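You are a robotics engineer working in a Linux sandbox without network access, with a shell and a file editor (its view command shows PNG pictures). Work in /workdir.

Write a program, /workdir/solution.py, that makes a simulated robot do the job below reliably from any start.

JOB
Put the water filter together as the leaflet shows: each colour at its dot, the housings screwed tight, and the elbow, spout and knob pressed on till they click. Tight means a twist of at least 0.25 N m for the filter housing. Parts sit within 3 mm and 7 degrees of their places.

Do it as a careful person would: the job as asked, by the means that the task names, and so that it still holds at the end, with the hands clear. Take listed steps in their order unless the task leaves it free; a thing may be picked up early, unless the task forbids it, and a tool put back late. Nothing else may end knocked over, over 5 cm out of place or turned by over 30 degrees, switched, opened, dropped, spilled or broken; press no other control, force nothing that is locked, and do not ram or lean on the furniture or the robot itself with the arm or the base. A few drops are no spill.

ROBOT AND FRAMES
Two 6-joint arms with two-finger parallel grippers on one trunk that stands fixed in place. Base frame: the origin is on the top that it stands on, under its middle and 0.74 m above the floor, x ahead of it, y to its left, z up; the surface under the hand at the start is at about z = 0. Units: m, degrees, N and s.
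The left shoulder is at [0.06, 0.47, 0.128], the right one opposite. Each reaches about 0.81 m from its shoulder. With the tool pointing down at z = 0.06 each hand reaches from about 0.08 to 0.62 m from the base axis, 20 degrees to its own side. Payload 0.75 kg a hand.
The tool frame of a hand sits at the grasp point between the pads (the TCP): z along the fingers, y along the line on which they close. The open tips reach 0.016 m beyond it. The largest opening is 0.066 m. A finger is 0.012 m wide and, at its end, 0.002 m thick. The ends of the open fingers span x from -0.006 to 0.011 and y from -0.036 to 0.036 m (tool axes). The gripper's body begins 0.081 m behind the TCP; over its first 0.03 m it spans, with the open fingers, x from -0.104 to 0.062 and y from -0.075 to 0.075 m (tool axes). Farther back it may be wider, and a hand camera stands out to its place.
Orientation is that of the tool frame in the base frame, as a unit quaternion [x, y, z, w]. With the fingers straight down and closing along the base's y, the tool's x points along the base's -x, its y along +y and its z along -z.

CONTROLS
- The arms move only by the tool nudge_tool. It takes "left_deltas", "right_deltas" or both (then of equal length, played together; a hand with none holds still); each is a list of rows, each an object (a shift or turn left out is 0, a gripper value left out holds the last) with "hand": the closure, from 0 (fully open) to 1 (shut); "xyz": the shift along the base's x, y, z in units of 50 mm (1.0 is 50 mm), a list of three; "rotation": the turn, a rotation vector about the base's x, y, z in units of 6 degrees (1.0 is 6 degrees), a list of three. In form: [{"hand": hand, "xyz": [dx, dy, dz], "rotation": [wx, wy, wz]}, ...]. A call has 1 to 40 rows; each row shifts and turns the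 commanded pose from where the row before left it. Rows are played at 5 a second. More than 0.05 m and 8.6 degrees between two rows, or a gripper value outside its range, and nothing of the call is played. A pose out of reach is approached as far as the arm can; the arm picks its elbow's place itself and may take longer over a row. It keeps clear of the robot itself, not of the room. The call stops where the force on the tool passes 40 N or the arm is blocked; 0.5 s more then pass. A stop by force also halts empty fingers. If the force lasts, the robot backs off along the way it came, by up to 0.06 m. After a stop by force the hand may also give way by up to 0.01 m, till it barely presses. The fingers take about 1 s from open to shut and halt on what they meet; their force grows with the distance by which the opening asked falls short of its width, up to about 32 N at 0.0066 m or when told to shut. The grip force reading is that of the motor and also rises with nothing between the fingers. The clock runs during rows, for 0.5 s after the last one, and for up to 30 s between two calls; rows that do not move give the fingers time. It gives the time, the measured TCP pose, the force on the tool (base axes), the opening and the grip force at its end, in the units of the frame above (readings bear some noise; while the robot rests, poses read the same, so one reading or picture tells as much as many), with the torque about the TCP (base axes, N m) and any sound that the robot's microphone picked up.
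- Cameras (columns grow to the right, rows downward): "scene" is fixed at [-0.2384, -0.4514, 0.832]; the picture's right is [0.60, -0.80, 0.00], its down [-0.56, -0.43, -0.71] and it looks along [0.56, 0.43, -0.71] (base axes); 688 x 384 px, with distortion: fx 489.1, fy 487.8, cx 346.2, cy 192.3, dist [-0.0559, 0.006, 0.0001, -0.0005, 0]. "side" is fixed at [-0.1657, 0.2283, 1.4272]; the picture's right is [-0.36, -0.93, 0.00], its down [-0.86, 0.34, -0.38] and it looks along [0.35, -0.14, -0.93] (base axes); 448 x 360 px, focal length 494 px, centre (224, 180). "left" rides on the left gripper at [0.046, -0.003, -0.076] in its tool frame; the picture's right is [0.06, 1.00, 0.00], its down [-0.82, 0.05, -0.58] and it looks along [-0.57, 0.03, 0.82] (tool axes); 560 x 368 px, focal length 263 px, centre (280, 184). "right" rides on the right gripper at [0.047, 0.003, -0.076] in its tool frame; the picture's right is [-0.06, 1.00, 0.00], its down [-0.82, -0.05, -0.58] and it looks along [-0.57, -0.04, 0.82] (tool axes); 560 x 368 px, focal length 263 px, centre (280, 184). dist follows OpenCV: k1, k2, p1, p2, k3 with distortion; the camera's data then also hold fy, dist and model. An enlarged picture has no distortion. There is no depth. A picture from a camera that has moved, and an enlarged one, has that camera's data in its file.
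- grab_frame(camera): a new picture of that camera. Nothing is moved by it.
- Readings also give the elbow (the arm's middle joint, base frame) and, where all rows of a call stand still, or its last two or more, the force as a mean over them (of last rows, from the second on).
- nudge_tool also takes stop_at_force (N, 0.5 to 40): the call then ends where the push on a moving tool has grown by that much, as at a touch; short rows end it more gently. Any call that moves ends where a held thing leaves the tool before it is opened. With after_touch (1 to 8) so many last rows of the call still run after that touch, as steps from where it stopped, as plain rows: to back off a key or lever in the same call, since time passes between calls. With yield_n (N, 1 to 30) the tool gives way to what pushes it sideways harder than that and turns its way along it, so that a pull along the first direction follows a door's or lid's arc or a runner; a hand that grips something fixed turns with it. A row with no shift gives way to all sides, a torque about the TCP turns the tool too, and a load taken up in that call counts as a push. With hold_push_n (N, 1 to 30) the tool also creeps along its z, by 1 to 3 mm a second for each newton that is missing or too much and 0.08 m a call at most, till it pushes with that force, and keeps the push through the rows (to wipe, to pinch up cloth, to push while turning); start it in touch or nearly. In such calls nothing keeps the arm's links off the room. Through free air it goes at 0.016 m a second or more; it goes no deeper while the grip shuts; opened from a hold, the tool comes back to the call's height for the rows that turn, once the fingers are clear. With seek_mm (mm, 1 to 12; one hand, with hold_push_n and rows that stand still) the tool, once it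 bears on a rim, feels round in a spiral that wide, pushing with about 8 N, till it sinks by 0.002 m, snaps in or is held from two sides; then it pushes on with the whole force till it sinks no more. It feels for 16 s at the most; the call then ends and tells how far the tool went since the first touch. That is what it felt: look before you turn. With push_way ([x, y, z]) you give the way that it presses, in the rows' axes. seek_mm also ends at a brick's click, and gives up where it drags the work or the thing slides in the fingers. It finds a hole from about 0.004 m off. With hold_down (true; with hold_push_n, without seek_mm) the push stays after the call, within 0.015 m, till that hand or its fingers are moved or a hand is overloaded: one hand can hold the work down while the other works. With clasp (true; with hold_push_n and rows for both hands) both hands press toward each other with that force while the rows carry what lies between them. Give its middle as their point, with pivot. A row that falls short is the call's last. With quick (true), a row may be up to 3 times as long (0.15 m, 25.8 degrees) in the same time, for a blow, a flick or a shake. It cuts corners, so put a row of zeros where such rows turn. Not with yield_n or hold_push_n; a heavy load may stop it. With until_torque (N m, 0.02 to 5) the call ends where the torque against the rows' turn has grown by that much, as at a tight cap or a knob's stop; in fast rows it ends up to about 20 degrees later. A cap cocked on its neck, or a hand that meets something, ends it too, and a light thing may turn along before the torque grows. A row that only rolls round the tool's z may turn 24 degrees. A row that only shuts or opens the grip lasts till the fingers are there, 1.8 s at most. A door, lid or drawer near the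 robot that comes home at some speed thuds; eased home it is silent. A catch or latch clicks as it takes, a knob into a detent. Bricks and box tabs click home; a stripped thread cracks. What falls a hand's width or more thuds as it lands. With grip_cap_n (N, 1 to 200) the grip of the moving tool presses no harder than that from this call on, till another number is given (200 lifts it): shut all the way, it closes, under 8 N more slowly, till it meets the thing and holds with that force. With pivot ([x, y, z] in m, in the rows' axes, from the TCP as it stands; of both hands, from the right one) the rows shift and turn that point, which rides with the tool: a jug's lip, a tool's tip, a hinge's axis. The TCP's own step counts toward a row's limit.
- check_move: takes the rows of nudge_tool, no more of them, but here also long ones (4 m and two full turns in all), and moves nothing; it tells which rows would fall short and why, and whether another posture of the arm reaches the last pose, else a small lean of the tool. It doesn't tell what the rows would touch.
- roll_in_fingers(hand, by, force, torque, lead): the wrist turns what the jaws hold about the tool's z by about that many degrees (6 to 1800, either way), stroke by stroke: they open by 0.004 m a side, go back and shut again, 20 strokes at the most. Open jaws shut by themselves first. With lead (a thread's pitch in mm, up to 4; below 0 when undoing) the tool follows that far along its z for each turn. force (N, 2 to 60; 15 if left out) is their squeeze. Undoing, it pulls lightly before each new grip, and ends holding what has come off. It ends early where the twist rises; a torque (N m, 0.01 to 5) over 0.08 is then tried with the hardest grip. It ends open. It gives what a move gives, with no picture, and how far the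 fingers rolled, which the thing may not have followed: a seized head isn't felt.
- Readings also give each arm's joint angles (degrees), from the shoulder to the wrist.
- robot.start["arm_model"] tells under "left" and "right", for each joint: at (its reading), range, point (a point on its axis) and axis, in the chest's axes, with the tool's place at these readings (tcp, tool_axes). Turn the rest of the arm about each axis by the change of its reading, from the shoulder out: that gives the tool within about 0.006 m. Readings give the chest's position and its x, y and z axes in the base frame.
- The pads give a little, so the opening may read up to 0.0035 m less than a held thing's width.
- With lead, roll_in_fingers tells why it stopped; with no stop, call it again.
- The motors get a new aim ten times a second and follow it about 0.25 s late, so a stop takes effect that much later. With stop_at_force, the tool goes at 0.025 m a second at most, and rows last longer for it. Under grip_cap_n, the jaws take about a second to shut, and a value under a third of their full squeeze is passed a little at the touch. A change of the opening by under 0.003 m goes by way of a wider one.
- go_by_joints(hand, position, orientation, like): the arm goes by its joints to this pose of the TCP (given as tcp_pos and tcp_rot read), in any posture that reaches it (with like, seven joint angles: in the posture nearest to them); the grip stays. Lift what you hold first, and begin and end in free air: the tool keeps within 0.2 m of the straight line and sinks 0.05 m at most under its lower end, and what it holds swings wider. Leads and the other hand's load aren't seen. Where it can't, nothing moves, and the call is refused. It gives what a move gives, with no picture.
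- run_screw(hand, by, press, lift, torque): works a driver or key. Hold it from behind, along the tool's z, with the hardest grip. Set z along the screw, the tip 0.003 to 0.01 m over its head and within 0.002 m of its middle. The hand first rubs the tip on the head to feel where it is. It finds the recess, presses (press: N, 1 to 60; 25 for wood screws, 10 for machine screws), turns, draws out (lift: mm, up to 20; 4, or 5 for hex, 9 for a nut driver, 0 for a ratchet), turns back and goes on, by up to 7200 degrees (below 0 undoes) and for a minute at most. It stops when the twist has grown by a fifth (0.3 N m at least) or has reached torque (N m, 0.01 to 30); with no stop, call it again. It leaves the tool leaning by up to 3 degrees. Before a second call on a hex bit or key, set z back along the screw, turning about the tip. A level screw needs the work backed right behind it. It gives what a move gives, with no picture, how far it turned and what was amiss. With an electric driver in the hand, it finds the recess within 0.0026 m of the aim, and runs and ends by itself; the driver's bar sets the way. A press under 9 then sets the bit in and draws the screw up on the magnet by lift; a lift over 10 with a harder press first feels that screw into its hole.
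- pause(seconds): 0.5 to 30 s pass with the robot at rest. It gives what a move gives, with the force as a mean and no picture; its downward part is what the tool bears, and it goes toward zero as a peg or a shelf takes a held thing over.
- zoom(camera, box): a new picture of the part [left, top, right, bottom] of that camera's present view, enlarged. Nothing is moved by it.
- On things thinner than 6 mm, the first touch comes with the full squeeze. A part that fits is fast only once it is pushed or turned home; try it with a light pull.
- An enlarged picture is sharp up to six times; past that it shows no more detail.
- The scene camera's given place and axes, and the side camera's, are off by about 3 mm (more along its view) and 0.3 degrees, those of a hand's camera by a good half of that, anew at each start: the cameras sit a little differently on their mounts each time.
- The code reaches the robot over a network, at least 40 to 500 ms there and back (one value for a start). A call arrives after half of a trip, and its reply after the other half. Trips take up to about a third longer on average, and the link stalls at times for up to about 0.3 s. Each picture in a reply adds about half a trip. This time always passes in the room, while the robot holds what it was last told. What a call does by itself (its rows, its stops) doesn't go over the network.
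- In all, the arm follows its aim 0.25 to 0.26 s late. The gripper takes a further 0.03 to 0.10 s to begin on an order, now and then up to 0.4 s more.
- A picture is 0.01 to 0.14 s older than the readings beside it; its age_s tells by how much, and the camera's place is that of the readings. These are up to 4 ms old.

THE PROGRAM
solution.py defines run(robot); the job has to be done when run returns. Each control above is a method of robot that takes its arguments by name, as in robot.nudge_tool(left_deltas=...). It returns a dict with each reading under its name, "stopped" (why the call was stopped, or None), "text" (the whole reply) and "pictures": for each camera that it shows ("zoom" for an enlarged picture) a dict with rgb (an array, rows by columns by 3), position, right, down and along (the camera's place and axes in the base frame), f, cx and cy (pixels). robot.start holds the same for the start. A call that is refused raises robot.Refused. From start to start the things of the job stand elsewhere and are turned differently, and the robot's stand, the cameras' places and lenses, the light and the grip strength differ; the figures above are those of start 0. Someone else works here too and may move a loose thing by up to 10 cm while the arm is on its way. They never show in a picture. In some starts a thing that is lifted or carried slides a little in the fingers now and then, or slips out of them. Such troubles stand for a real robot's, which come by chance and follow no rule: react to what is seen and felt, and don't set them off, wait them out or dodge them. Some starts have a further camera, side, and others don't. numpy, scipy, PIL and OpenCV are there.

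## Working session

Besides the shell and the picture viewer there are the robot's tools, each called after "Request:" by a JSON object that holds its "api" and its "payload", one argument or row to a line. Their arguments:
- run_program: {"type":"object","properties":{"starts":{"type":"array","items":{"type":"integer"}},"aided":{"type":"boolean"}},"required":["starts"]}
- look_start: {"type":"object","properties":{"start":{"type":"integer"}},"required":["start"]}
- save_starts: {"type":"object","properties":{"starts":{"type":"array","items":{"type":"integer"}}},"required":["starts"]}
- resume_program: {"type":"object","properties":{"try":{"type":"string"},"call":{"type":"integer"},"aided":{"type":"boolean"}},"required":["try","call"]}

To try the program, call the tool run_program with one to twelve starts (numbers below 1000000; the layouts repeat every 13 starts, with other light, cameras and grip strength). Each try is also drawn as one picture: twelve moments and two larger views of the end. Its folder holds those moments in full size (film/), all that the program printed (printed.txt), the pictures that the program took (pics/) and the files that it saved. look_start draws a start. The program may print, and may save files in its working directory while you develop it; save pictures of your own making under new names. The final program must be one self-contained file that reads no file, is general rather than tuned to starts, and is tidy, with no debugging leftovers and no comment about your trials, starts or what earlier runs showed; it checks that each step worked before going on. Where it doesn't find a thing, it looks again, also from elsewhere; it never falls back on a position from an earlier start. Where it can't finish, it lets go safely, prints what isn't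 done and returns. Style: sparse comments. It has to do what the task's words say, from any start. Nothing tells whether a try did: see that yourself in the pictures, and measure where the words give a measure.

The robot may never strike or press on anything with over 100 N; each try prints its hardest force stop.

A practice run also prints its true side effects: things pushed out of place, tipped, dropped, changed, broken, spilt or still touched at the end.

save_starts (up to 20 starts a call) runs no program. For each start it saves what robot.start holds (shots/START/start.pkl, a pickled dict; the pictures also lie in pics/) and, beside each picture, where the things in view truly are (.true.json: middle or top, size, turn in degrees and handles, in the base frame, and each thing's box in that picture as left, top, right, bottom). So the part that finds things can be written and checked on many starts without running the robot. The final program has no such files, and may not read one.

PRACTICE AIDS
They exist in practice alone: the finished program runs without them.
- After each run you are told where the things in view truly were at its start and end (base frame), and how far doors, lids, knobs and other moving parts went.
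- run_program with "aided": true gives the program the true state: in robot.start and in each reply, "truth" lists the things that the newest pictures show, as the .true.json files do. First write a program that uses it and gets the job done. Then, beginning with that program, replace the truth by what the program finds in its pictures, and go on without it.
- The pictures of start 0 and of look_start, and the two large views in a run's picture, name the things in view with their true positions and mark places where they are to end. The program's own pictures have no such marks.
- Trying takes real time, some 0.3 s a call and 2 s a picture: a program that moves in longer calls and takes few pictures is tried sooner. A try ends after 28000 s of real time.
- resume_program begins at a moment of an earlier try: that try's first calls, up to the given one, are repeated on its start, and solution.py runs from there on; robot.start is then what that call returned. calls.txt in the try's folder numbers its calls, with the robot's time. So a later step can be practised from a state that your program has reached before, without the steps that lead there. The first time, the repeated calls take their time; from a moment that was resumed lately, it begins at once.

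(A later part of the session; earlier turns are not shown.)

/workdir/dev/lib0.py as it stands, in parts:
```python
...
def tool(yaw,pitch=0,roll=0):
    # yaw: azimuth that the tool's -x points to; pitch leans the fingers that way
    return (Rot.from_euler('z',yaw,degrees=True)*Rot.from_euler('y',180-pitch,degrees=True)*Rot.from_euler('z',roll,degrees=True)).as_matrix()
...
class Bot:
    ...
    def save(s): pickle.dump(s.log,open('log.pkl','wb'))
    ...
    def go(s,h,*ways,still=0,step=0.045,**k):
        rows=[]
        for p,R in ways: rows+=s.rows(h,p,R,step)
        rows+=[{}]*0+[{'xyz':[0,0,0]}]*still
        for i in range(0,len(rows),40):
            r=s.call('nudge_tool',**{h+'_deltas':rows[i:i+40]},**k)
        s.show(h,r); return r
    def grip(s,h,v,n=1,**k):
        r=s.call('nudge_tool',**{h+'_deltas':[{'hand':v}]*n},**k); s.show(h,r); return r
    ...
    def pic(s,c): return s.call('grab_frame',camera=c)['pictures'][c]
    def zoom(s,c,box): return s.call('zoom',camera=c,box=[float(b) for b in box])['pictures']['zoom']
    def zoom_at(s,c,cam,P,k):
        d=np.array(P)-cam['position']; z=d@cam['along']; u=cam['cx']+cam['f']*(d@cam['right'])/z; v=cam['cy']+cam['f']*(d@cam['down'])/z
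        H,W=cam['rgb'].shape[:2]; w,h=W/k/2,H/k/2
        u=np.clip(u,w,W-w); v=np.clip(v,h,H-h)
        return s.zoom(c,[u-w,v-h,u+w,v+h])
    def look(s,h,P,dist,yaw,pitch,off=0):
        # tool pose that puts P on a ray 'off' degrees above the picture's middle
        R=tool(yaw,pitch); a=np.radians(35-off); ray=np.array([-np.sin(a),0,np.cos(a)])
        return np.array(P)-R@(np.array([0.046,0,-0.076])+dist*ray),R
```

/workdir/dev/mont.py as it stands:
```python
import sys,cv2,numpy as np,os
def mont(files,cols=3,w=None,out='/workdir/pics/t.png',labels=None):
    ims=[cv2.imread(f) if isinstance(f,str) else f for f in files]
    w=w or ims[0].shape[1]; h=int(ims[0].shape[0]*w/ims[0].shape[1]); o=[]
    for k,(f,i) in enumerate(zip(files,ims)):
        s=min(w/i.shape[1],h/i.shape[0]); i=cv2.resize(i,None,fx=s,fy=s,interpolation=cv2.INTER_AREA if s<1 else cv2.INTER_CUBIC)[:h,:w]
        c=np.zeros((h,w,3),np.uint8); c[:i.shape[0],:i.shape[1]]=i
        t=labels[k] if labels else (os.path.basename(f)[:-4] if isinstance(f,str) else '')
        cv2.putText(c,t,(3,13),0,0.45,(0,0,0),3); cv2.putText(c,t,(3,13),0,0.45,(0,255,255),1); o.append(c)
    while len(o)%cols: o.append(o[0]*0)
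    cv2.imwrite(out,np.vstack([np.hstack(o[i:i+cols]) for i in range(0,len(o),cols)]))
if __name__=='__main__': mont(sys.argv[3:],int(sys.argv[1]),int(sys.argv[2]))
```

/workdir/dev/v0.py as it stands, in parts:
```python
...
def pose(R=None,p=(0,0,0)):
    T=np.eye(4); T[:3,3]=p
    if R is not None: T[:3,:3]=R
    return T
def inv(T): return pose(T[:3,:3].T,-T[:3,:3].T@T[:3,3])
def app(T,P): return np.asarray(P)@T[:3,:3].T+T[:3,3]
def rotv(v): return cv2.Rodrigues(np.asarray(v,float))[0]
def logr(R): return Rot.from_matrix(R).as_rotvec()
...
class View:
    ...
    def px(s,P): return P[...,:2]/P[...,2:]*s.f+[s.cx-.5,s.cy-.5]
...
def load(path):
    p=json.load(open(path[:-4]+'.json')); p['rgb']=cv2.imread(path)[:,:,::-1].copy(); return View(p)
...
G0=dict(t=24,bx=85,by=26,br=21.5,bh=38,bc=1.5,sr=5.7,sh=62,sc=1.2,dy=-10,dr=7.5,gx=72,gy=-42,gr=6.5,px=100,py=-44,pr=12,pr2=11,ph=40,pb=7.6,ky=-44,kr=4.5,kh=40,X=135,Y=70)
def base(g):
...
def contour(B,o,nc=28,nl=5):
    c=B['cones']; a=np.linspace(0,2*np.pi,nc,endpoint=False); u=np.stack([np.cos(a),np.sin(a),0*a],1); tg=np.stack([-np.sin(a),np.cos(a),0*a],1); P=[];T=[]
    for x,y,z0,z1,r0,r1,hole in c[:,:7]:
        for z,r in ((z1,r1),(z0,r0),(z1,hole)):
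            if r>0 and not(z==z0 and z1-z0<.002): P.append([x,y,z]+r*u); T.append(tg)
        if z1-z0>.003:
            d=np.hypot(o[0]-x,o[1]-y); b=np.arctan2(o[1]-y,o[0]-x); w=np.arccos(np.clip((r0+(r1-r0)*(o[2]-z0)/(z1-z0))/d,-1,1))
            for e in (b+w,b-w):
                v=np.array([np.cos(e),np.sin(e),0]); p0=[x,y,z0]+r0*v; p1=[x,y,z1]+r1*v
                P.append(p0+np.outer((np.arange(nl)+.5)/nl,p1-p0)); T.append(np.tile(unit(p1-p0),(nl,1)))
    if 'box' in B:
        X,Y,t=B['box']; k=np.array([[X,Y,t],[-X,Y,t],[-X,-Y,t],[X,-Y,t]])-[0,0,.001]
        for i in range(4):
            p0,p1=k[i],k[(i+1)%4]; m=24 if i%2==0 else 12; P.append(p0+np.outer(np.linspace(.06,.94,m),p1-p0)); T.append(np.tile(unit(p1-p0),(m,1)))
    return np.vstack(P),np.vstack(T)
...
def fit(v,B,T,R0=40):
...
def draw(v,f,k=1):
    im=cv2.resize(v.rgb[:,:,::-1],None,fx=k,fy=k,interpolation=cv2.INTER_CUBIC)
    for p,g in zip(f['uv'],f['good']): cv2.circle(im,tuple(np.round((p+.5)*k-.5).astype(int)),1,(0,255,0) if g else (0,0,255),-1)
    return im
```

View /workdir/pics/t.png

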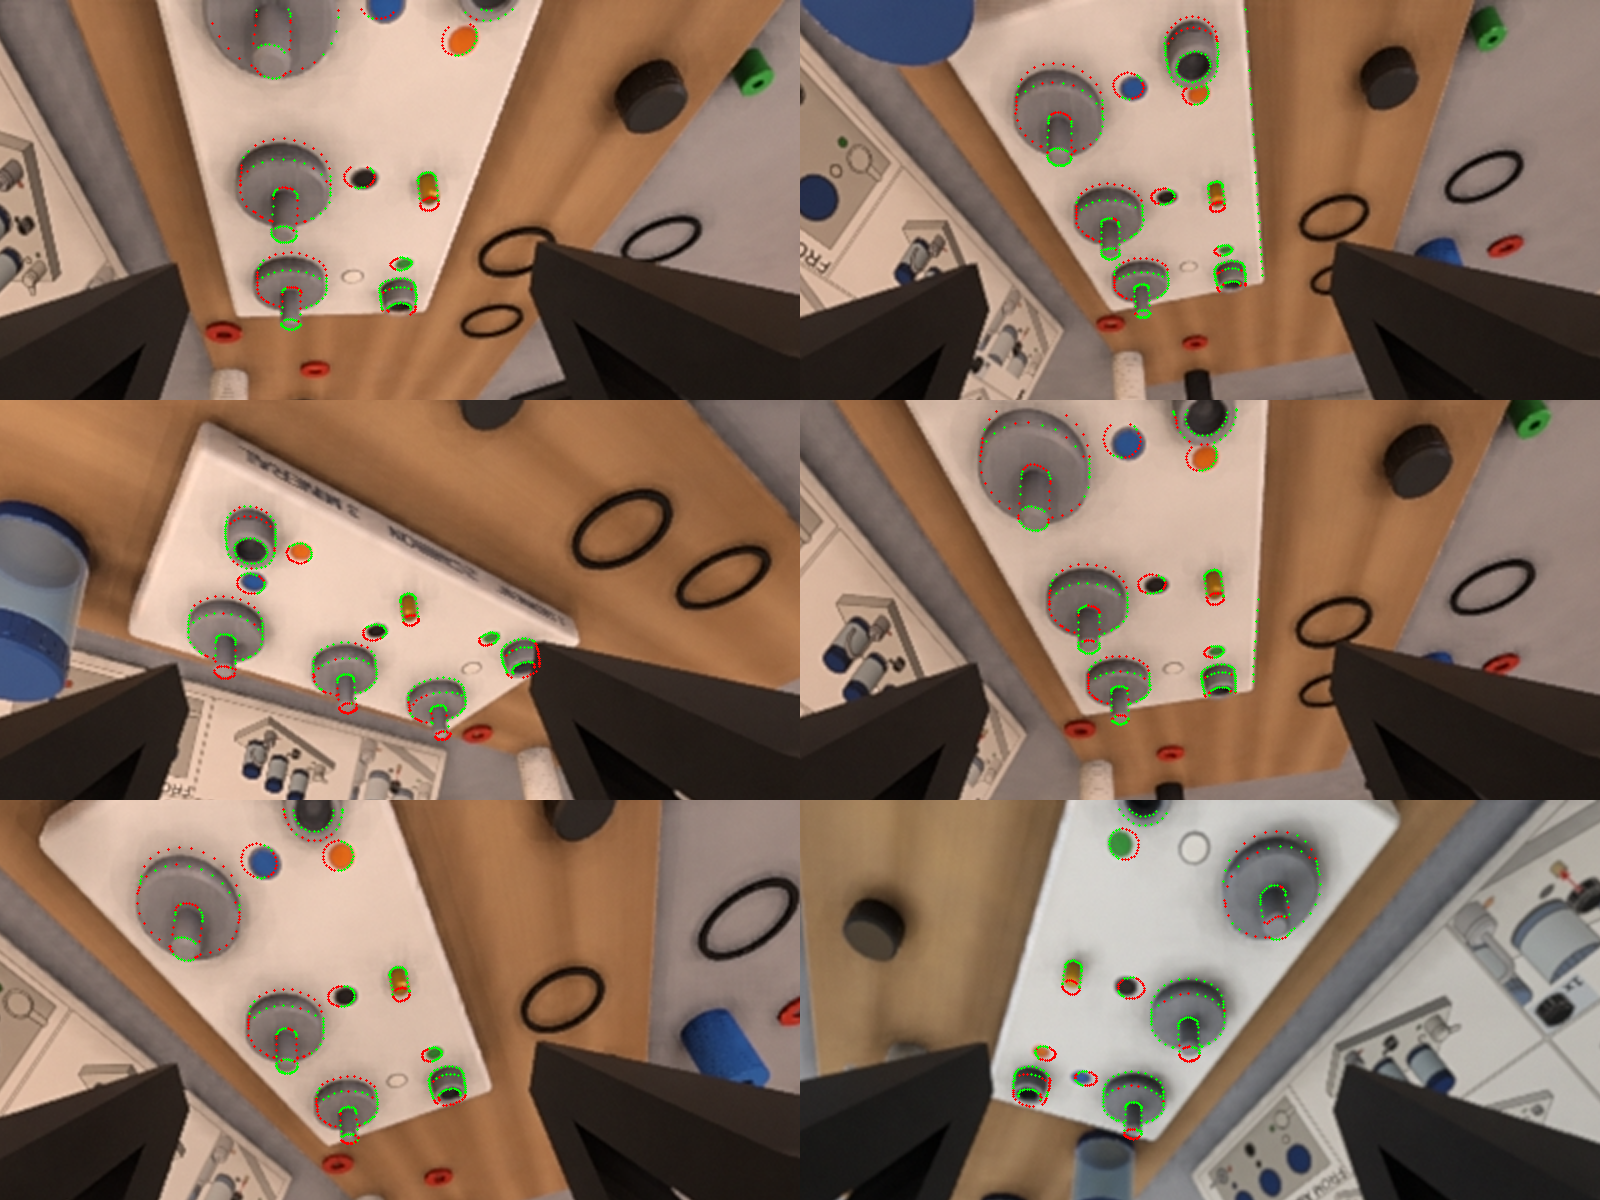

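```bash
cd /workdir/dev; sed -i 's/\[X,-Y,t\]\])-\[0,0,.001\]/[X,-Y,t]])/' v0.py; cat > ba.py <<'E'
from v0 import *
from mont import mont
W=pose(Rot.from_euler('z',-90,degrees=True).as_matrix(),[.405,.015,.012]); g=dict(G0); g.update(t=26,dy=-12,dr=6.5,gr=6,kh=39,br=21)
fs=[f for f in sorted(glob.glob('/workdir/runs/004_start[138]/pics/*_[lr]*t.png')) if '000_' not in f][::2]
fs+=['/workdir/runs/005_start1/pics/020_zoom.png','/workdir/runs/005_start1/pics/023_zoom.png','/workdir/runs/002_start1/pics/006_zoom.png']*3
V=[load(f) for f in fs]; Ts=[inv(v.T)@W for v in V]
keys=[k for k in g if k not in('sh','bx','bc','sc')]
for rnd in range(4):
    B=base(g); H=np.eye(len(keys))*1; b=np.zeros(len(keys)); st=[]
    Bs=[base({**g,k:g[k]+.01}) for k in keys]
    for i,v in enumerate(V):
        T,ft=fit(v,B,Ts[i],40 if rnd==0 else 3); Ts[i]=T; o=inv(T)[:3,3]
        if ft['good'].mean()<.4: continue
        P=contour(B,o)[0][ft['idx']]; n=ft['n']; Pc=app(T,P); r=ft['tgt']-(v.px(Pc)*n).sum(1)
        gP=np.c_[n,-(n*Pc[:,:2]).sum(1)/Pc[:,2]]*(v.f/Pc[:,2:]); J=np.c_[gP,np.cross(Pc,gP)]
        G=np.stack([(((contour(b2,o)[0][ft['idx']]-P)@T[:3,:3].T)*gP).sum(1)/.01 for b2 in Bs],1)
        w=ft['w']/(1+(r/(1.5 if rnd<2 else .7))**2)**2; A=np.linalg.inv((J.T*w)@J); GJ=(G.T*w)@J
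        H+=(G.T*w)@G-GJ@A@GJ.T; b+=(G.T*w)@r-GJ@A@((J.T*w)@r); st.append(ft['good'].mean())
    x=np.linalg.solve(H,b)
    for k,d in zip(keys,x): g[k]=round(g[k]+d,2)
    print(len(st),np.mean(st),{k:float(x) for k,x in g.items()})
pickle.dump(g,open('g.pkl','wb'))
B=base(g); mont([draw(V[i],fit(V[i],B,Ts[i],3)[1],2) for i in (-1,-2,-3,5)],2,850)
E
python3 ba.py
```

```text
43 0.5596837614151171 {'t': 26.64, 'bx': 85.0, 'by': 29.01, 'br': 21.88, 'bh': 38.79, 'bc': 1.5, 'sr': 5.83, 'sh': 62.0, 'sc': 1.2, 'dy': -10.64, 'dr': 6.68, 'gx': 71.88, 'gy': -42.33, 'gr': 5.33, 'px': 99.97, 'py': -42.55, 'pr': 11.69, 'pr2': 11.11, 'ph': 41.44, 'pb': 7.44, 'ky': -42.45, 'kr': 4.56, 'kh': 39.32, 'X': 134.64, 'Y': 69.08}
48 0.7136255570405261 {'t': 27.02, 'bx': 85.0, 'by': 30.45, 'br': 22.41, 'bh': 39.34, 'bc': 1.5, 'sr': 5.86, 'sh': 62.0, 'sc': 1.2, 'dy': -10.13, 'dr': 6.78, 'gx': 71.93, 'gy': -42.0, 'gr': 5.55, 'px': 99.97, 'py': -42.08, 'pr': 11.66, 'pr2': 11.2, 'ph': 42.08, 'pb': 7.41, 'ky': -42.01, 'kr': 4.65, 'kh': 39.69, 'X': 134.38, 'Y': 69.13}
51 0.7623054448215436 {'t': 27.12, 'bx': 85.0, 'by': 30.72, 'br': 22.5, 'bh': 39.48, 'bc': 1.5, 'sr': 5.85, 'sh': 62.0, 'sc': 1.2, 'dy': -10.08, 'dr': 6.8, 'gx': 71.93, 'gy': -42.0, 'gr': 5.58, 'px': 99.97, 'py': -42.07, 'pr': 11.69, 'pr2': 11.23, 'ph': 42.21, 'pb': 7.4, 'ky': -42.02, 'kr': 4.7, 'kh': 39.7, 'X': 134.23, 'Y': 69.18}
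51 0.7665273133771539 {'t': 27.15, 'bx': 85.0, 'by': 30.85, 'br': 22.54, 'bh': 39.53, 'bc': 1.5, 'sr': 5.85, 'sh': 62.0, 'sc': 1.2, 'dy': -10.05, 'dr': 6.82, 'gx': 71.94, 'gy': -42.0, 'gr': 5.59, 'px': 99.96, 'py': -42.06, 'pr': 11.71, 'pr2': 11.25, 'ph': 42.25, 'pb': 7.4, 'ky': -42.02, 'kr': 4.73, 'kh': 39.67, 'X': 134.09, 'Y': 69.2}
```

View /workdir/pics/t.png

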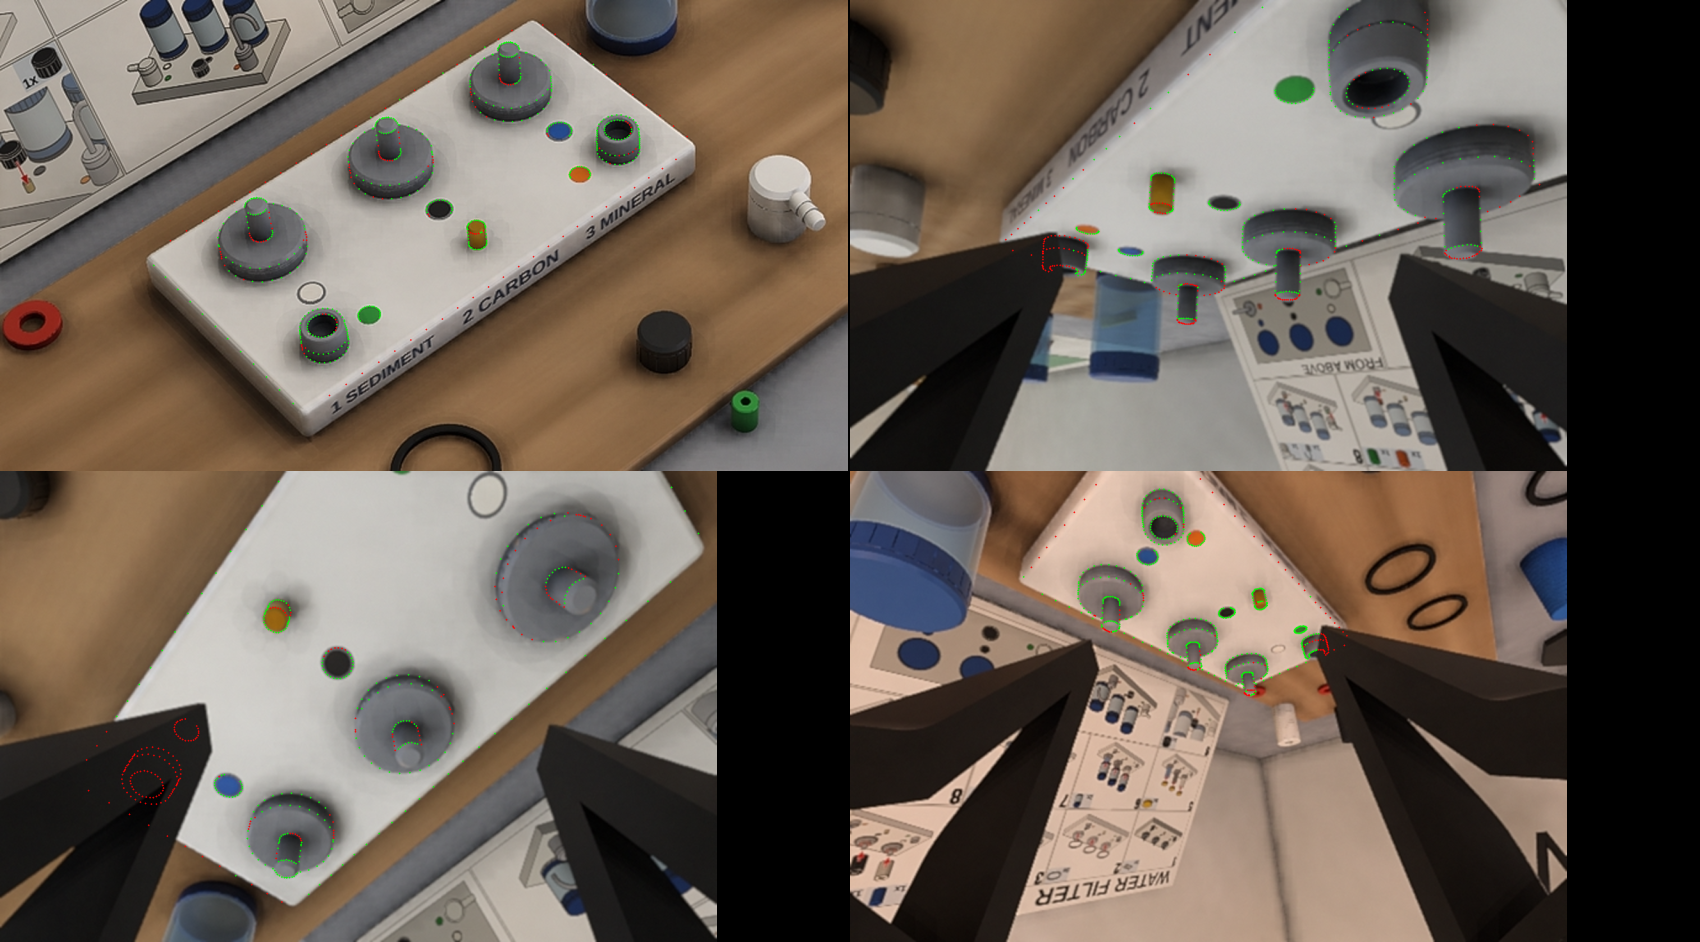

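```bash
cd /workdir/dev
cat > cal2.py <<'E'
from v0 import *
W=pose(Rot.from_euler('z',-90,degrees=True).as_matrix(),[.405,.015,.012]); g=pickle.load(open('g.pkl','rb')); B=base(g); out={}
for s in (1,3,8,10):
    log=pickle.load(open(f'/workdir/runs/004_start{s}/log.pkl','rb'))
    fs=[f for f in sorted(glob.glob(f'/workdir/runs/004_start{s}/pics/*_[lr]*t.png')) if '000_' not in f]; k=0
    for i,l in enumerate(log):
        if l[0]!='grab_frame': continue
        h=l[1]['camera']; st=log[i-1][2]; v=load(fs[k]); k+=1
        T,ft=fit(v,B,inv(v.T)@W); T,ft=fit(v,B,T,3); C=W@inv(T); Tt=pose(Rot.from_quat(st[h+'_tcp_rot']).as_matrix(),st[h+'_tcp_pos'])
        out.setdefault((s,h),[]).append(dict(C=C,read=v.T,tool=Tt,q=st[h+'_joint angles'],good=ft['good'].mean(),F=st[h+'_force'],Tq=st[h+'_wrist_torque'],cmd=l[3][h]))
pickle.dump(out,open('cal.pkl','wb'))
np.set_printoptions(suppress=True,linewidth=200)
for key in ((1,'right'),(1,'left'),(3,'right'),(3,'left')):
    print(key, np.round(inv(out[key][0]['tool'])@out[key][0]['read'],4)[:3].tolist())
    for o in out[key]:
        E=inv(o['tool'])@o['C']@inv(o['read'])@o['tool']; D=o['C']@inv(o['read'])
        print(round(o['good'],2),np.delete(o['q'],2),'tcp err',np.round((app(D,o['tool'][:3,3])-o['tool'][:3,3])*1e3,1),'rot(tool)',np.round(np.degrees(logr(E[:3,:3])),2))
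E
python3 cal2.py
```

```text
(1, 'right') [[-0.0597, -0.817, -0.5735, 0.0459], [0.9982, -0.048, -0.0355, 0.0027], [0.0015, -0.5746, 0.8185, -0.0766]]
0.92 [ 36.6  21.7  72.3  24.2  75.  -63.9] tcp err [ 1.8 -1.5  7.6] rot(tool) [-1.81 -4.32 -0.17]
0.82 [ 65.6  -3.6 104.  -14.3  49.   26.3] tcp err [ 0.2 -4.7 -1.3] rot(tool) [-2.63  1.52  1.76]
0.82 [59.1 31.  53.9 -4.  84.1 19.7] tcp err [-1.6 -3.4  1.4] rot(tool) [-4.39  1.6  -0.65]
0.94 [ 32.9  -0.3  94.9  23.   67.4 -51.9] tcp err [1.4 0.  7.4] rot(tool) [-2.48 -3.48  0.42]
0.91 [52.5 23.2 60.1  0.8 87.7 -2.8] tcp err [-1.7 -2.6  2.4] rot(tool) [-4.97 -0.22 -1.03]
0.81 [56.3  4.1 96.5 -4.5 54.8 10.6] tcp err [-0.1 -3.1  0.9] rot(tool) [-3.56  0.78  1.5 ]
0.8 [ 71.1  -7.1 105.  -21.6  56.7  42.3] tcp err [-0.9 -5.6 -3.1] rot(tool) [-2.38  2.57  1.35]
0.87 [ 45.8  23.3  54.1   6.9  94.5 -33.5] tcp err [-1.3 -2.6  2.9] rot(tool) [-4.11 -2.82 -1.59]
0.88 [ 65.2   6.6  79.9 -10.2  74.8  27.8] tcp err [-2.5 -3.6 -1.2] rot(tool) [-3.78  2.08  0.01]
0.94 [ 36.5   8.   88.7  23.2  66.3 -53.9] tcp err [ 1.8 -0.7  7.1] rot(tool) [-2.37 -3.6   0.52]
0.79 [ 55.2  -3.1 109.   -2.5  41.9   4.6] tcp err [ 1.5 -3.6  1.3] rot(tool) [-2.72  0.32  2.17]
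0.8 [61.7 33.4 48.8 -8.2 89.3 40. ] tcp err [-1.2 -3.8  0.5] rot(tool) [-3.63  3.29 -1.02]
0.9 [ 47.3   6.1  85.7   9.1  67.8 -22.6] tcp err [-0.5 -1.5  3.8] rot(tool) [-3.81 -1.79  0.44]
0.92 [ 44.4   3.6  99.2  16.   52.1 -31.6] tcp err [ 1.6 -1.6  4.9] rot(tool) [-2.81 -2.08  1.44]
(1, 'left') [[0.0592, -0.8162, -0.5748, 0.0459], [0.9982, 0.0494, 0.0327, -0.0025], [0.0017, -0.5757, 0.8176, -0.0766]]
0.85 [ 42.4  -3.6  90.8   8.1  74.2 -22.3] tcp err [ 0.  -4.8 -1.6] rot(tool) [-2.85 -0.67 -0.58]
0.89 [ 43.2   2.9  85.9  10.3  72.5 -27.8] tcp err [-0.2 -5.4 -1.6] rot(tool) [-2.8  -0.19 -0.52]
0.82 [ 29.    7.8  86.9  27.5  72.8 -66.8] tcp err [-0.5 -3.1 -5.4] rot(tool) [-2.    1.87 -0.72]
0.84 [61.9 19.6 64.  -9.4 86.8 40.9] tcp err [-0.6 -8.5  1.5] rot(tool) [-0.58 -2.94 -1.16]
0.86 [ 17.7   7.7  89.3  35.3  78.8 -83.8] tcp err [-0.5 -2.1 -7.7] rot(tool) [-1.14  2.75 -1.21]
0.86 [ 48.9  32.   51.7   6.1  88.6 -32.8] tcp err [-1.  -5.9 -2.8] rot(tool) [-2.9  -0.14 -1.22]
0.87 [59.4 20.  64.9 -6.9 85.2 31.1] tcp err [-0.8 -8.1  0.9] rot(tool) [-1.1  -2.74 -1.08]
0.87 [ 42.6  19.4  69.4   8.6  83.  -42.1] tcp err [ 0.2 -5.  -2.5] rot(tool) [-2.74  0.61 -1.01]
0.78 [ 60.1  -5.3 114.8 -19.   40.3  32.5] tcp err [ -4.1 -10.5   3.9] rot(tool) [ 0.3  -2.02  0.64]
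0.84 [ 69.2  -4.4 102.4 -19.9  56.5  38.9] tcp err [-2.3 -9.7  4.4] rot(tool) [ 0.3  -2.38  0.04]
0.87 [ 45.    1.1  94.   10.8  62.4 -25.2] tcp err [-0.5 -5.5 -0.8] rot(tool) [-2.48 -0.4  -0.13]
0.7 [49.3 18.5 65.6  0.9 88.9 -5.8] tcp err [ 0.8 -6.  -1.2] rot(tool) [-2.45 -1.33 -1.19]
0.8 [56.6 31.3 50.9 -1.6 88.7  9. ] tcp err [-1.2 -8.  -0.2] rot(tool) [-2.14 -2.07 -1.23]
0.84 [ 43.6  33.4  49.2   8.5  94.5 -62.3] tcp err [-0.2 -5.1 -3. ] rot(tool) [-2.38  1.68 -1.52]
(3, 'right') [[-0.0611, -0.8173, -0.573, 0.0457], [0.9981, -0.0506, -0.0342, 0.0022], [-0.001, -0.574, 0.8188, -0.0765]]
0.82 [ 37.5  21.8  71.9  24.   75.1 -63.4] tcp err [ 2.1 -4.8  1.4] rot(tool) [-1.87  0.01  1.71]
0.78 [ 66.   -3.5 104.1 -14.5  49.   26.6] tcp err [ 2.9 -6.7 -1.3] rot(tool) [0.55 1.43 1.75]
0.66 [58.8 30.9 54.  -4.  84.1 19.2] tcp err [ 2.  -6.4  0.7] rot(tool) [-0.02  1.55  1.46]
0.85 [ 32.9  -0.3  95.1  23.2  67.2 -52.1] tcp err [ 1.2 -3.5  1. ] rot(tool) [-1.69  0.41  1.69]
0.72 [52.7 23.3 60.2  1.1 87.5 -2.6] tcp err [ 2.4 -6.2  0.5] rot(tool) [-0.87  1.39  1.4 ]
0.66 [56.2  4.2 96.5 -4.3 54.7 10.2] tcp err [ 2.2 -6.1 -0.4] rot(tool) [-0.12  1.48  1.8 ]
0.67 [ 70.8  -7.6 106.4 -21.8  55.9  42.7] tcp err [ 3.1 -7.4 -0.8] rot(tool) [0.89 1.35 1.8 ]
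0.8 [ 45.6  23.   54.4   6.9  94.7 -33.6] tcp err [ 2.5 -5.6  0.3] rot(tool) [-1.7   0.71  1.37]
0.76 [ 65.5   6.2  80.5 -10.2  74.6  28.3] tcp err [ 2.1 -6.8 -0.9] rot(tool) [0.34 1.41 1.51]
0.85 [ 36.4   8.2  88.7  23.2  66.3 -54. ] tcp err [ 1.6 -4.1  1.3] rot(tool) [-1.86  0.38  1.73]
0.66 [ 54.8  -2.7 108.9  -1.9  41.7   3.8] tcp err [ 2.2 -6.1 -1.7] rot(tool) [-0.2   1.32  1.91]
0.7 [61.3 33.8 48.  -8.1 89.7 39.8] tcp err [ 2.1 -6.5  0.9] rot(tool) [0.59 1.47 1.36]
0.81 [ 46.8   6.3  85.6   9.3  67.7 -22.8] tcp err [ 2.  -5.2 -0.8] rot(tool) [-1.17  0.96  1.73]
0.85 [ 44.5   3.8  98.8  15.6  52.3 -31.1] tcp err [ 1.4 -4.2 -0.4] rot(tool) [-1.2   0.91  1.77]
(3, 'left') [[0.0578, -0.8162, -0.5749, 0.0457], [0.9983, 0.049, 0.0308, -0.003], [0.003, -0.5757, 0.8177, -0.0766]]
0.85 [ 42.4  -3.1  89.4   8.1  75.3 -22.5] tcp err [ 6.6  0.5 -4.2] rot(tool) [-3.18  1.41 -0.36]
0.87 [ 43.2   3.2  85.   10.3  73.1 -27.8] tcp err [ 6.2 -0.4 -4.6] rot(tool) [-2.85  1.79 -0.29]
0.83 [ 29.    7.9  86.   27.2  73.5 -66.1] tcp err [ 3.  -1.1 -8.3] rot(tool) [-1.1   3.31 -0.46]
0.81 [62.2 19.1 64.7 -9.6 86.5 41. ] tcp err [ 5.4 -1.1  0.1] rot(tool) [-2.81 -2.44 -0.93]
0.83 [ 18.    8.2  88.1  35.3  79.3 -83.2] tcp err [ 1.8 -1.8 -9.3] rot(tool) [ 0.01  3.84 -0.94]
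0.85 [ 49.   31.3  52.8   6.2  87.9 -32.6] tcp err [ 5.3 -1.7 -4.5] rot(tool) [-2.93  1.93 -1.13]
0.81 [59.5 19.9 65.  -6.7 85.6 31. ] tcp err [ 5.8 -0.7 -0.9] rot(tool) [-3.18 -1.85 -0.89]
0.81 [ 42.7  19.1  69.8   8.6  82.6 -41.9] tcp err [ 5.5 -0.8 -4.7] rot(tool) [-2.51  2.43 -0.81]
0.65 [ 60.   -5.3 114.8 -18.8  40.4  32.4] tcp err [ 3.6 -3.5  0.5] rot(tool) [-1.58 -0.99  1.41]
0.8 [ 69.   -4.7 102.7 -19.7  56.4  38.6] tcp err [ 5.5 -3.   0.9] rot(tool) [-2.   -1.88  0.85]
0.82 [ 45.3   1.6  93.3  10.7  62.5 -24.9] tcp err [ 5.  -0.7 -4.4] rot(tool) [-2.91  1.54  0.29]
0.63 [49.4 18.5 65.6  1.  88.7 -6. ] tcp err [ 6.8  0.1 -3.1] rot(tool) [-3.54  0.39 -1.07]
0.74 [56.5 31.9 49.4 -1.5 89.2  9.1] tcp err [ 5.1 -1.1 -2.4] rot(tool) [-3.73 -0.56 -1.12]
0.78 [ 43.5  33.1  49.8   8.4  94.1 -62.3] tcp err [ 4.2 -2.1 -4.2] rot(tool) [-1.94  3.23 -1.57]
```

```bash
cd /workdir/dev; cat > kin0.py <<'E'
from v0 import *
SH={'left':np.array([0.06,0.47,0.128]),'right':np.array([0.06,-0.47,0.128])}
def Rx(a): c,s=np.cos(a),np.sin(a); return np.array([[1,0,0],[0,c,-s],[0,s,c]])
def Ry(a): c,s=np.cos(a),np.sin(a); return np.array([[c,0,s],[0,1,0],[-s,0,c]])
def Rz(a): c,s=np.cos(a),np.sin(a); return np.array([[c,-s,0],[s,c,0],[0,0,1]])
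def chain(h,q):
    R=Rz(q[0]); p=SH[h]; P=[p,p]; A=[R[:,2],R[:,1]]; R=R@Ry(q[1]); p=p+R@[.06,0,.3]; P.append(p); A.append(R[:,1])
    R=R@Ry(q[2]); A.append(R[:,2]); P.append(p); p=p+R[:,2]*.3; R=R@Rz(q[3]); P.append(p); A.append(R[:,1]); R=R@Ry(q[4]); P.append(p); A.append(R[:,2]); R=R@Rz(q[5])
    return pose(R,p+R[:,2]*.1997),np.array(P),np.array(A)
def ik(h,T):
    w=T[:3,3]-T[:3,2]*.1997-SH[h]; q0=np.arctan2(w[1],w[0]); r=np.hypot(w[0],w[1]); d=np.linalg.norm(w); L=np.hypot(.06,.3)
    a=np.arccos(np.clip((L*L+d*d-.09)/(2*L*d),-1,1)); b=np.arccos(np.clip((d*d-L*L-.09)/(.6*L),-1,1)); k=np.arctan2(.06,.3)
    q1=np.arctan2(r,w[2])-a-k; q2=b+k; M=(Rz(q0)@Ry(q1+q2)).T@T[:3,:3]
    return np.array([q0,q1,q2,np.arctan2(M[1,2],M[0,2]),np.arccos(M[2,2]),np.arctan2(M[2,1],-M[2,0])])
E
cat > cal3.py <<'E'
from kin0 import *
from scipy.optimize import least_squares
np.set_printoptions(suppress=True,linewidth=200,precision=2)
out=pickle.load(open('cal.pkl','rb'))
for key in ((1,'right'),(1,'left')):
    o=out[key][0]; q=ik(key[1],o['tool']); print(np.degrees(q),np.delete(o['q'],2),np.abs(chain(key[1],q)[0]-o['tool']).max())
def tau(h,q):
    T,P,A=chain(h,q); m=[(0.8,(P[1]+P[2])/2,2),(0.9,(P[2]+P[4])/2,4),(0.9,app(T,[-.012,0,-.11]),6)]
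    t=np.zeros(6)
    for w,c,n in m: t[:n]+=(np.cross(c-P[:n],[0,0,-9.8*w])*A[:n]).sum(1)
    return t
def res(key,x,k,mode):
    h=key[1]; r=[]; M=pose(rotv(x[9:12]),x[6:9])
    for o in out[key]:
        q=ik(h,o['tool']); t=tau(h,q); dq=x[:6]+k[:6]*t
        if mode>0: dq=dq+k[6:12]*np.tanh(t/.05)
        if mode>1: dq=dq+k[12:18]*np.tanh((ik(h,pose(o['cmd'][1],o['cmd'][0]))-q)/.003)
        T=chain(h,q+dq)[0]; Tm=o['C']@inv(o['read'])@o['tool']@inv(M); 
        r.append(np.r_[(Tm[:3,3]-T[:3,3])*1e3,np.degrees(logr(Tm[:3,:3]@T[:3,:3].T))])
    return np.array(r)
keys=list(out); Wt=np.array([1,1,1,4,4,4])
for mode in (0,1,2):
    f=lambda X:np.concatenate([np.r_[(res(key,X[18+12*i:30+12*i],X[:18],mode)*Wt).ravel(),X[24+12*i:27+12*i]/.002,X[27+12*i:30+12*i]/.003] for i,key in enumerate(keys)]+[X[:18]])
    X=least_squares(f,np.zeros(18+12*len(keys)),max_nfev=4).x
    print('mode',mode,'k',np.degrees(X[:18]))
    for i,key in enumerate(keys):
        x=X[18+12*i:30+12*i]; print(key,np.degrees(x[:6]),x[6:9]*1e3,np.degrees(x[9:]),'rms',res(key,x,X[:18],mode).std(0))
E
time python3 cal3.py
```

```text
[ 36.59  21.67  72.28  24.22  75.04 -63.87] [ 36.6  21.7  72.3  24.2  75.  -63.9] 1.1102230246251565e-16
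[-42.44  -3.68  90.86  -8.04  74.15  22.15] [ 42.4  -3.6  90.8   8.1  74.2 -22.3] 2.220446049250313e-16
mode 0 k [ 0.   -0.02 -0.14 -0.2  -0.27 15.49 -0.   -0.    0.   -0.    0.    0.   -0.    0.   -0.    0.    0.   -0.  ]
(1, 'right') [-1.84 -0.04  0.46  4.8   0.65 -2.96] [ 1.36 -0.72  0.15] [-0.37 -0.05  0.  ] rms [0.39 0.26 0.72 0.09 0.08 0.04]
(1, 'left') [-1.4   0.16  0.79  2.77 -1.82 -2.71] [ 0.64 -2.07  0.67] [ 0.    0.15 -0.  ] rms [0.52 0.26 0.71 0.11 0.17 0.04]
(3, 'right') [-0.63  0.62  0.1   0.65  1.72  0.82] [-0.23 -2.04 -2.44] [-0.19 -0.16  0.  ] rms [0.32 0.48 0.45 0.09 0.1  0.06]
(3, 'left') [-1.22  0.7   0.34  3.68 -0.18 -2.43] [-1.6   2.2   0.71] [-0.22  0.1   0.  ] rms [0.34 0.52 0.58 0.11 0.11 0.06]
(8, 'right') [-1.04  0.    0.66  1.98  0.84 -1.25] [ 0.37 -1.16 -0.82] [-0.32 -0.17  0.  ] rms [0.61 0.67 0.61 0.16 0.11 0.05]
(8, 'left') [ 2.17  0.42  0.24 -3.83  2.25  1.14] [-1.19  3.24 -0.2 ] [ 0.56 -0.03 -0.  ] rms [0.75 0.74 0.9  0.12 0.19 0.06]
(10, 'right') [-2.18  0.41  0.24  4.3   2.15 -1.49] [-0.96 -3.62 -3.65] [-0.35 -0.08  0.  ] rms [0.41 0.58 0.43 0.12 0.08 0.04]
(10, 'left') [-1.38  0.3   0.82  2.92 -1.72 -1.15] [ 0.52 -1.96 -0.25] [-0.26 -0.13  0.  ] rms [0.39 0.25 0.47 0.09 0.11 0.05]
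mode 1 k [ 0.   -0.02 -0.14 -0.23 -0.26  0.14  0.    0.   -0.    0.01  0.01  0.88  0.   -0.   -0.    0.   -0.   -0.  ]
(1, 'right') [-1.84 -0.05  0.47  4.8   0.64 -2.96] [ 1.34 -0.72  0.16] [-0.37 -0.06  0.  ] rms [0.39 0.26 0.71 0.09 0.08 0.04]
(1, 'left') [-1.4   0.15  0.8   2.77 -1.82 -2.71] [ 0.63 -2.07  0.68] [ 0.    0.14 -0.  ] rms [0.52 0.26 0.71 0.11 0.17 0.04]
(3, 'right') [-0.63  0.61  0.11  0.65  1.72  0.82] [-0.24 -2.04 -2.42] [-0.19 -0.17  0.  ] rms [0.32 0.48 0.45 0.09 0.1  0.06]
(3, 'left') [-1.22  0.69  0.35  3.68 -0.18 -2.43] [-1.61  2.2   0.72] [-0.22  0.09  0.  ] rms [0.34 0.51 0.58 0.11 0.11 0.06]
(8, 'right') [-1.04 -0.    0.67  1.98  0.84 -1.25] [ 0.36 -1.16 -0.81] [-0.32 -0.17  0.  ] rms [0.61 0.67 0.61 0.16 0.11 0.05]
(8, 'left') [ 2.17  0.42  0.25 -3.83  2.24  1.14] [-1.2   3.24 -0.19] [ 0.56 -0.03 -0.  ] rms [0.75 0.73 0.9  0.12 0.19 0.06]
(10, 'right') [-2.18  0.41  0.25  4.3   2.14 -1.49] [-0.97 -3.62 -3.63] [-0.35 -0.08  0.  ] rms [0.4  0.58 0.43 0.12 0.08 0.04]
(10, 'left') [-1.38  0.29  0.83  2.92 -1.73 -1.15] [ 0.5  -1.97 -0.24] [-0.26 -0.14  0.  ] rms [0.39 0.24 0.47 0.09 0.11 0.05]
mode 2 k [ 0.   -0.02 -0.13 -0.22 -0.25  0.13 -0.   -0.    0.    0.01  0.15  0.79 -0.01  0.   -0.02 -0.01 -0.04 -0.01]
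(1, 'right') [-1.84 -0.04  0.43  4.82  0.52 -2.97] [ 1.42 -0.82  0.23] [-0.34 -0.04  0.  ] rms [0.38 0.28 0.71 0.08 0.08 0.04]
(1, 'left') [-1.41  0.16  0.77  2.76 -1.95 -2.72] [ 0.7  -2.03  0.66] [-0.01  0.16 -0.  ] rms [0.53 0.27 0.71 0.11 0.18 0.04]
(3, 'right') [-0.63  0.62  0.09  0.67  1.58  0.82] [-0.19 -2.17 -2.44] [-0.16 -0.16  0.  ] rms [0.33 0.48 0.49 0.09 0.1  0.06]
(3, 'left') [-1.23  0.71  0.31  3.68 -0.3  -2.43] [-1.55  2.24  0.75] [-0.23  0.1   0.  ] rms [0.3  0.5  0.59 0.11 0.11 0.05]
(8, 'right') [-1.04 -0.    0.65  2.    0.69 -1.25] [ 0.4  -1.31 -0.74] [-0.28 -0.17  0.  ] rms [0.6  0.67 0.62 0.17 0.11 0.05]
(8, 'left') [ 2.17  0.43  0.21 -3.83  2.12  1.14] [-1.14  3.28 -0.18] [ 0.55 -0.02 -0.  ] rms [0.77 0.73 0.88 0.12 0.19 0.06]
(10, 'right') [-2.19  0.42  0.21  4.31  2.   -1.49] [-0.87 -3.63 -3.56] [-0.35 -0.06  0.  ] rms [0.41 0.57 0.43 0.12 0.08 0.04]
(10, 'left') [-1.38  0.3   0.79  2.92 -1.85 -1.15] [ 0.54 -1.94 -0.23] [-0.26 -0.12  0.  ] rms [0.38 0.26 0.47 0.08 0.11 0.06]
real	0m40.811s
user	0m41.791s
sys	0m0.072s
```

```bash
cd /workdir/dev
cat > lag.py <<'E'
from kin0 import *
np.set_printoptions(suppress=True,linewidth=200,precision=2)
for s in (1,8):
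  log=pickle.load(open(f'/workdir/runs/004_start{s}/log.pkl','rb'))
  for h in ('left','right'):
    prev=None; L=[];D=[]
    for l in log:
        if l[0]!='nudge_tool' or h+'_deltas' not in l[1]: continue
        st=l[2]; q=ik(h,pose(Rot.from_quat(st[h+'_tcp_rot']).as_matrix(),st[h+'_tcp_pos'])); c=l[3][h]; qc=ik(h,pose(c[1],c[0]))
        r=l[1][h+'_deltas'][-2]; qp=ik(h,pose(rotv(-np.radians(r['rotation'])*6)@c[1],c[0]-np.array(r['xyz'])*.05))
        L.append(np.degrees(q-qc)); D.append(np.degrees(qc-qp))
    L=np.array(L);D=np.array(D)
    print(s,h)
    for j in range(6): print(' j',j,'up',L[D[:,j]>0,j],'down',L[D[:,j]<0,j])
E
python3 lag.py; python3 - <<'E'
import cv2
a=cv2.imread('/workdir/shots/3/pics/000_scene.png'); b=cv2.imread('/workdir/runs/004_start1/pics/003_right.png')
cv2.imwrite('/workdir/pics/t.png',cv2.resize(b,None,fx=2.5,fy=2.5,interpolation=cv2.INTER_CUBIC)**1)
E
```

```text
1 left
 j 0 up [0.26 0.32 0.15 0.23 0.32] down [ 0.3   0.55  0.73  0.07  0.27  0.2   0.23  0.3   0.31 -0.12]
 j 1 up [-0.32 -0.24  0.16  0.3  -0.07 -0.1   0.04 -0.24 -0.35 -0.27 -0.96  0.14] down [0.25 0.97 0.59]
 j 2 up [-1.07  0.55  0.25] down [1.27 1.23 0.34 0.51 1.14 1.24 0.84 1.29 1.16 1.28 2.95 0.78]
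 j 3 up [ 0.25  0.53 -0.76  0.35  0.44  0.61 -0.24  0.12] down [-0.35 -0.38 -0.9  -0.81 -0.6  -0.46 -1.11]
 j 4 up [ 0.29  0.2  -0.03  0.4  -0.43 -0.93 -0.27 -0.76 -0.23 -0.76 -1.48  0.05] down [-0.46 -0.27 -0.37]
 j 5 up [-0.13  0.12  0.38  0.28  0.13  0.09 -0.13] down [ 0.56 -0.02  0.5   0.44  0.04  0.15  0.23  0.3 ]
1 right
 j 0 up [-0.68 -0.39 -0.28 -0.33 -0.24 -0.01 -0.12  0.05] down [ 0.48 -0.11 -0.09 -0.17  0.11 -0.15  0.28]
 j 1 up [-0.01 -0.73 -0.29  0.01 -0.36 -0.56] down [0.74 0.79 0.58 0.64 0.89 0.48 1.13 1.22 0.3 ]
 j 2 up [ 0.23  0.04  0.61 -0.08  0.25  0.23  0.07 -0.22] down [ 1.25  2.43  1.31  1.    1.39  2.07 -0.49]
 j 3 up [ 0.73 -0.08  0.27  0.77  0.82 -0.24  0.55  0.87] down [0.65 0.46 0.37 0.39 0.12 0.35 0.31]
 j 4 up [ 0.36 -0.51 -1.26  0.31 -0.49 -0.27 -0.23 -0.01 -0.84 -0.01] down [-0.26 -0.32  0.11 -0.01  0.54]
 j 5 up [-0.85 -0.56 -0.52 -0.8  -0.55 -0.45 -0.17 -0.26] down [-0.12  0.75  0.19  0.01 -0.36 -0.26 -0.66]
8 left
 j 0 up [ 0.31  0.53 -0.26  0.09  0.42] down [ 0.39  0.98  0.49 -0.34  0.39  0.22  0.32 -0.19  0.29  0.28]
 j 1 up [-0.13 -0.74  0.07 -0.15  0.49  0.06 -0.22 -0.85 -0.43 -0.59 -1.38  0.24] down [0.44 1.35 0.57]
 j 2 up [-0.21 -0.28  0.08] down [0.92 1.84 0.52 0.75 0.8  1.63 1.12 1.85 1.22 1.85 3.49 0.61]
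 j 3 up [ 0.36  0.57 -0.75  0.28  0.29  0.7  -0.1  -0.3 ] down [-0.65 -0.11 -0.79 -0.98 -0.66 -0.54 -1.01]
 j 4 up [-0.73  0.46  0.03  0.49 -1.09 -0.4  -0.22 -0.72 -0.35 -1.07 -1.7   0.15] down [-0.03 -0.39 -0.06]
 j 5 up [ 0.38  0.02 -0.21  0.31 -0.19  0.15  0.22] down [ 0.65  0.18  0.59  0.41 -0.13 -0.36  0.38  0.67]
8 right
 j 0 up [ 0.03 -0.14 -0.38  0.31 -0.23 -0.18 -0.09] down [-0.05  0.29 -0.46 -0.14 -0.24 -0.13 -0.11  1.12]
 j 1 up [ 0.08 -0.5  -0.7   0.28 -0.21  0.14] down [ 0.77  1.02  0.67  0.26  0.94  1.07  1.1   0.9  -0.34]
 j 2 up [-0.22 -0.24  0.18 -0.09 -0.11 -0.38  0.05  0.03] down [0.94 2.02 1.64 0.02 1.08 0.82 0.15]
 j 3 up [0.5  0.36 0.64 0.71 0.68 0.01 0.7  1.25] down [0.51 0.56 0.83 0.32 0.49 1.03 0.49]
 j 4 up [ 0.85 -0.09 -0.82  0.86 -0.1  -0.09  0.94  0.61 -0.25 -0.18] down [ 0.12 -0.05  0.32  0.14  0.66]
 j 5 up [-0.35 -0.16 -0.92 -0.48 -0.59 -1.11 -0.15  0.72] down [ 0.13  0.28 -0.04  0.14 -0.15 -0.09 -0.67]
```

```bash
cd /workdir; cat > solution.py <<'E'
import sys,io,contextlib; sys.path.insert(0,'/workdir/dev')
from lib0 import *
def run(robot):
    with open('out.txt','w') as f, contextlib.redirect_stdout(f): main(robot)
def main(robot):
    b=Bot(robot)
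    b.go('right',([0.3,-0.35,0.25],tool(0)))
    for y in (0.13,0.0):
        p,R=b.look('left',[0.58,y,0.13],0.33,-15,25,off=0); b.go('left',(p,R),still=1); c=b.pic('left')
        for bx in ([175,40,385,178],[175,140,385,278]): b.zoom('left',bx)
    b.go('left',([0.33,0.25,0.2],tool(-30)),([0.33,0.35,0.2],tool(0)))
    b.go('right',([0.4,-0.15,0.22],tool(35,50)))
    for v in (0,0.5,1):
        b.grip('right',v); b.pic('right'); b.zoom('right',[140,60,420,244])
    b.go('right',([0.3,-0.1,0.2],tool(40,0))); sc=b.pic('scene')
    for yaw,g in ((-40,0),(50,0),(50,1)):
        b.go('right',([0.3,-0.1,0.2],tool(yaw,0))); b.grip('right',g); b.zoom_at('scene',sc,[0.3,-0.1,0.26],3)
    side=b.pic('side')
    b.save()
E
```

```text
(no output)
```

Request:
{"api": "run_program", "payload": {
  "starts": [1]
}}

```text
start 1: the program ran to its end; ended at 27 s after 32 calls; force stops 0; side effects: none; picture: runs/006_start1/film.png
truly, at the start (base frame, m): filter base middle [0.405, 0.015, 0.043], turned -90.0 degrees; housing seal middle [0.157, 0.114, 0.003], turned 165.0 degrees; cartridge washer middle [0.493, 0.211, 0.015], turned 81.0 degrees; sediment cartridge middle [0.502, 0.307, 0.043], turned -86.0 degrees; cartridge cap middle [0.122, -0.162, 0.006], turned 111.0 degrees; housing seal middle [0.261, 0.208, 0.015], turned -63.0 degrees; cartridge washer middle [0.416, 0.292, 0.015], turned -12.0 degrees; carbon cartridge middle [0.43, 0.396, 0.043], turned -85.0 degrees; cartridge cap middle [0.346, -0.473, 0.006], turned 174.0 degrees; housing seal middle [0.274, 0.11, 0.015], turned -153.0 degrees; cartridge washer middle [0.102, 0.226, 0.003], turned 176.0 degrees; mineral cartridge middle [0.17, 0.209, 0.031], turned -23.0 degrees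; cartridge cap middle [0.529, -0.349, 0.013], turned 129.0 degrees; flow limiter middle [0.202, -0.027, 0.009], turned -26.0 degrees; check valve middle [0.235, -0.239, 0.021], turned -54.0 degrees; filter housing middle [0.45, -0.175, 0.057], turned -90.0 degrees
truly, at the end (base frame, m): filter base middle [0.405, 0.015, 0.043], turned -90.0 degrees; housing seal middle [0.157, 0.114, 0.003], turned 165.0 degrees; cartridge washer middle [0.493, 0.211, 0.015], turned 81.0 degrees; sediment cartridge middle [0.502, 0.307, 0.043], turned -86.0 degrees; cartridge cap middle [0.122, -0.162, 0.006], turned 111.0 degrees; housing seal middle [0.261, 0.208, 0.015], turned -63.0 degrees; cartridge washer middle [0.416, 0.292, 0.015], turned -12.0 degrees; cartridge cap middle [0.346, -0.473, 0.006], turned 174.0 degrees; housing seal middle [0.274, 0.11, 0.015], turned -153.0 degrees; cartridge washer middle [0.102, 0.226, 0.003], turned 176.0 degrees; mineral cartridge middle [0.17, 0.209, 0.031], turned -23.0 degrees; cartridge cap middle [0.529, -0.349, 0.013], turned 129.0 degrees; flow limiter middle [0.202, -0.027, 0.009], turned -26.0 degrees; check valve middle [0.235, -0.239, 0.021], turned -54.0 degrees; filter housing middle [0.45, -0.175, 0.057], turned -90.0 degrees; filter housing middle [0.388, -0.324, 0.057], turned -89.0 degrees
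```

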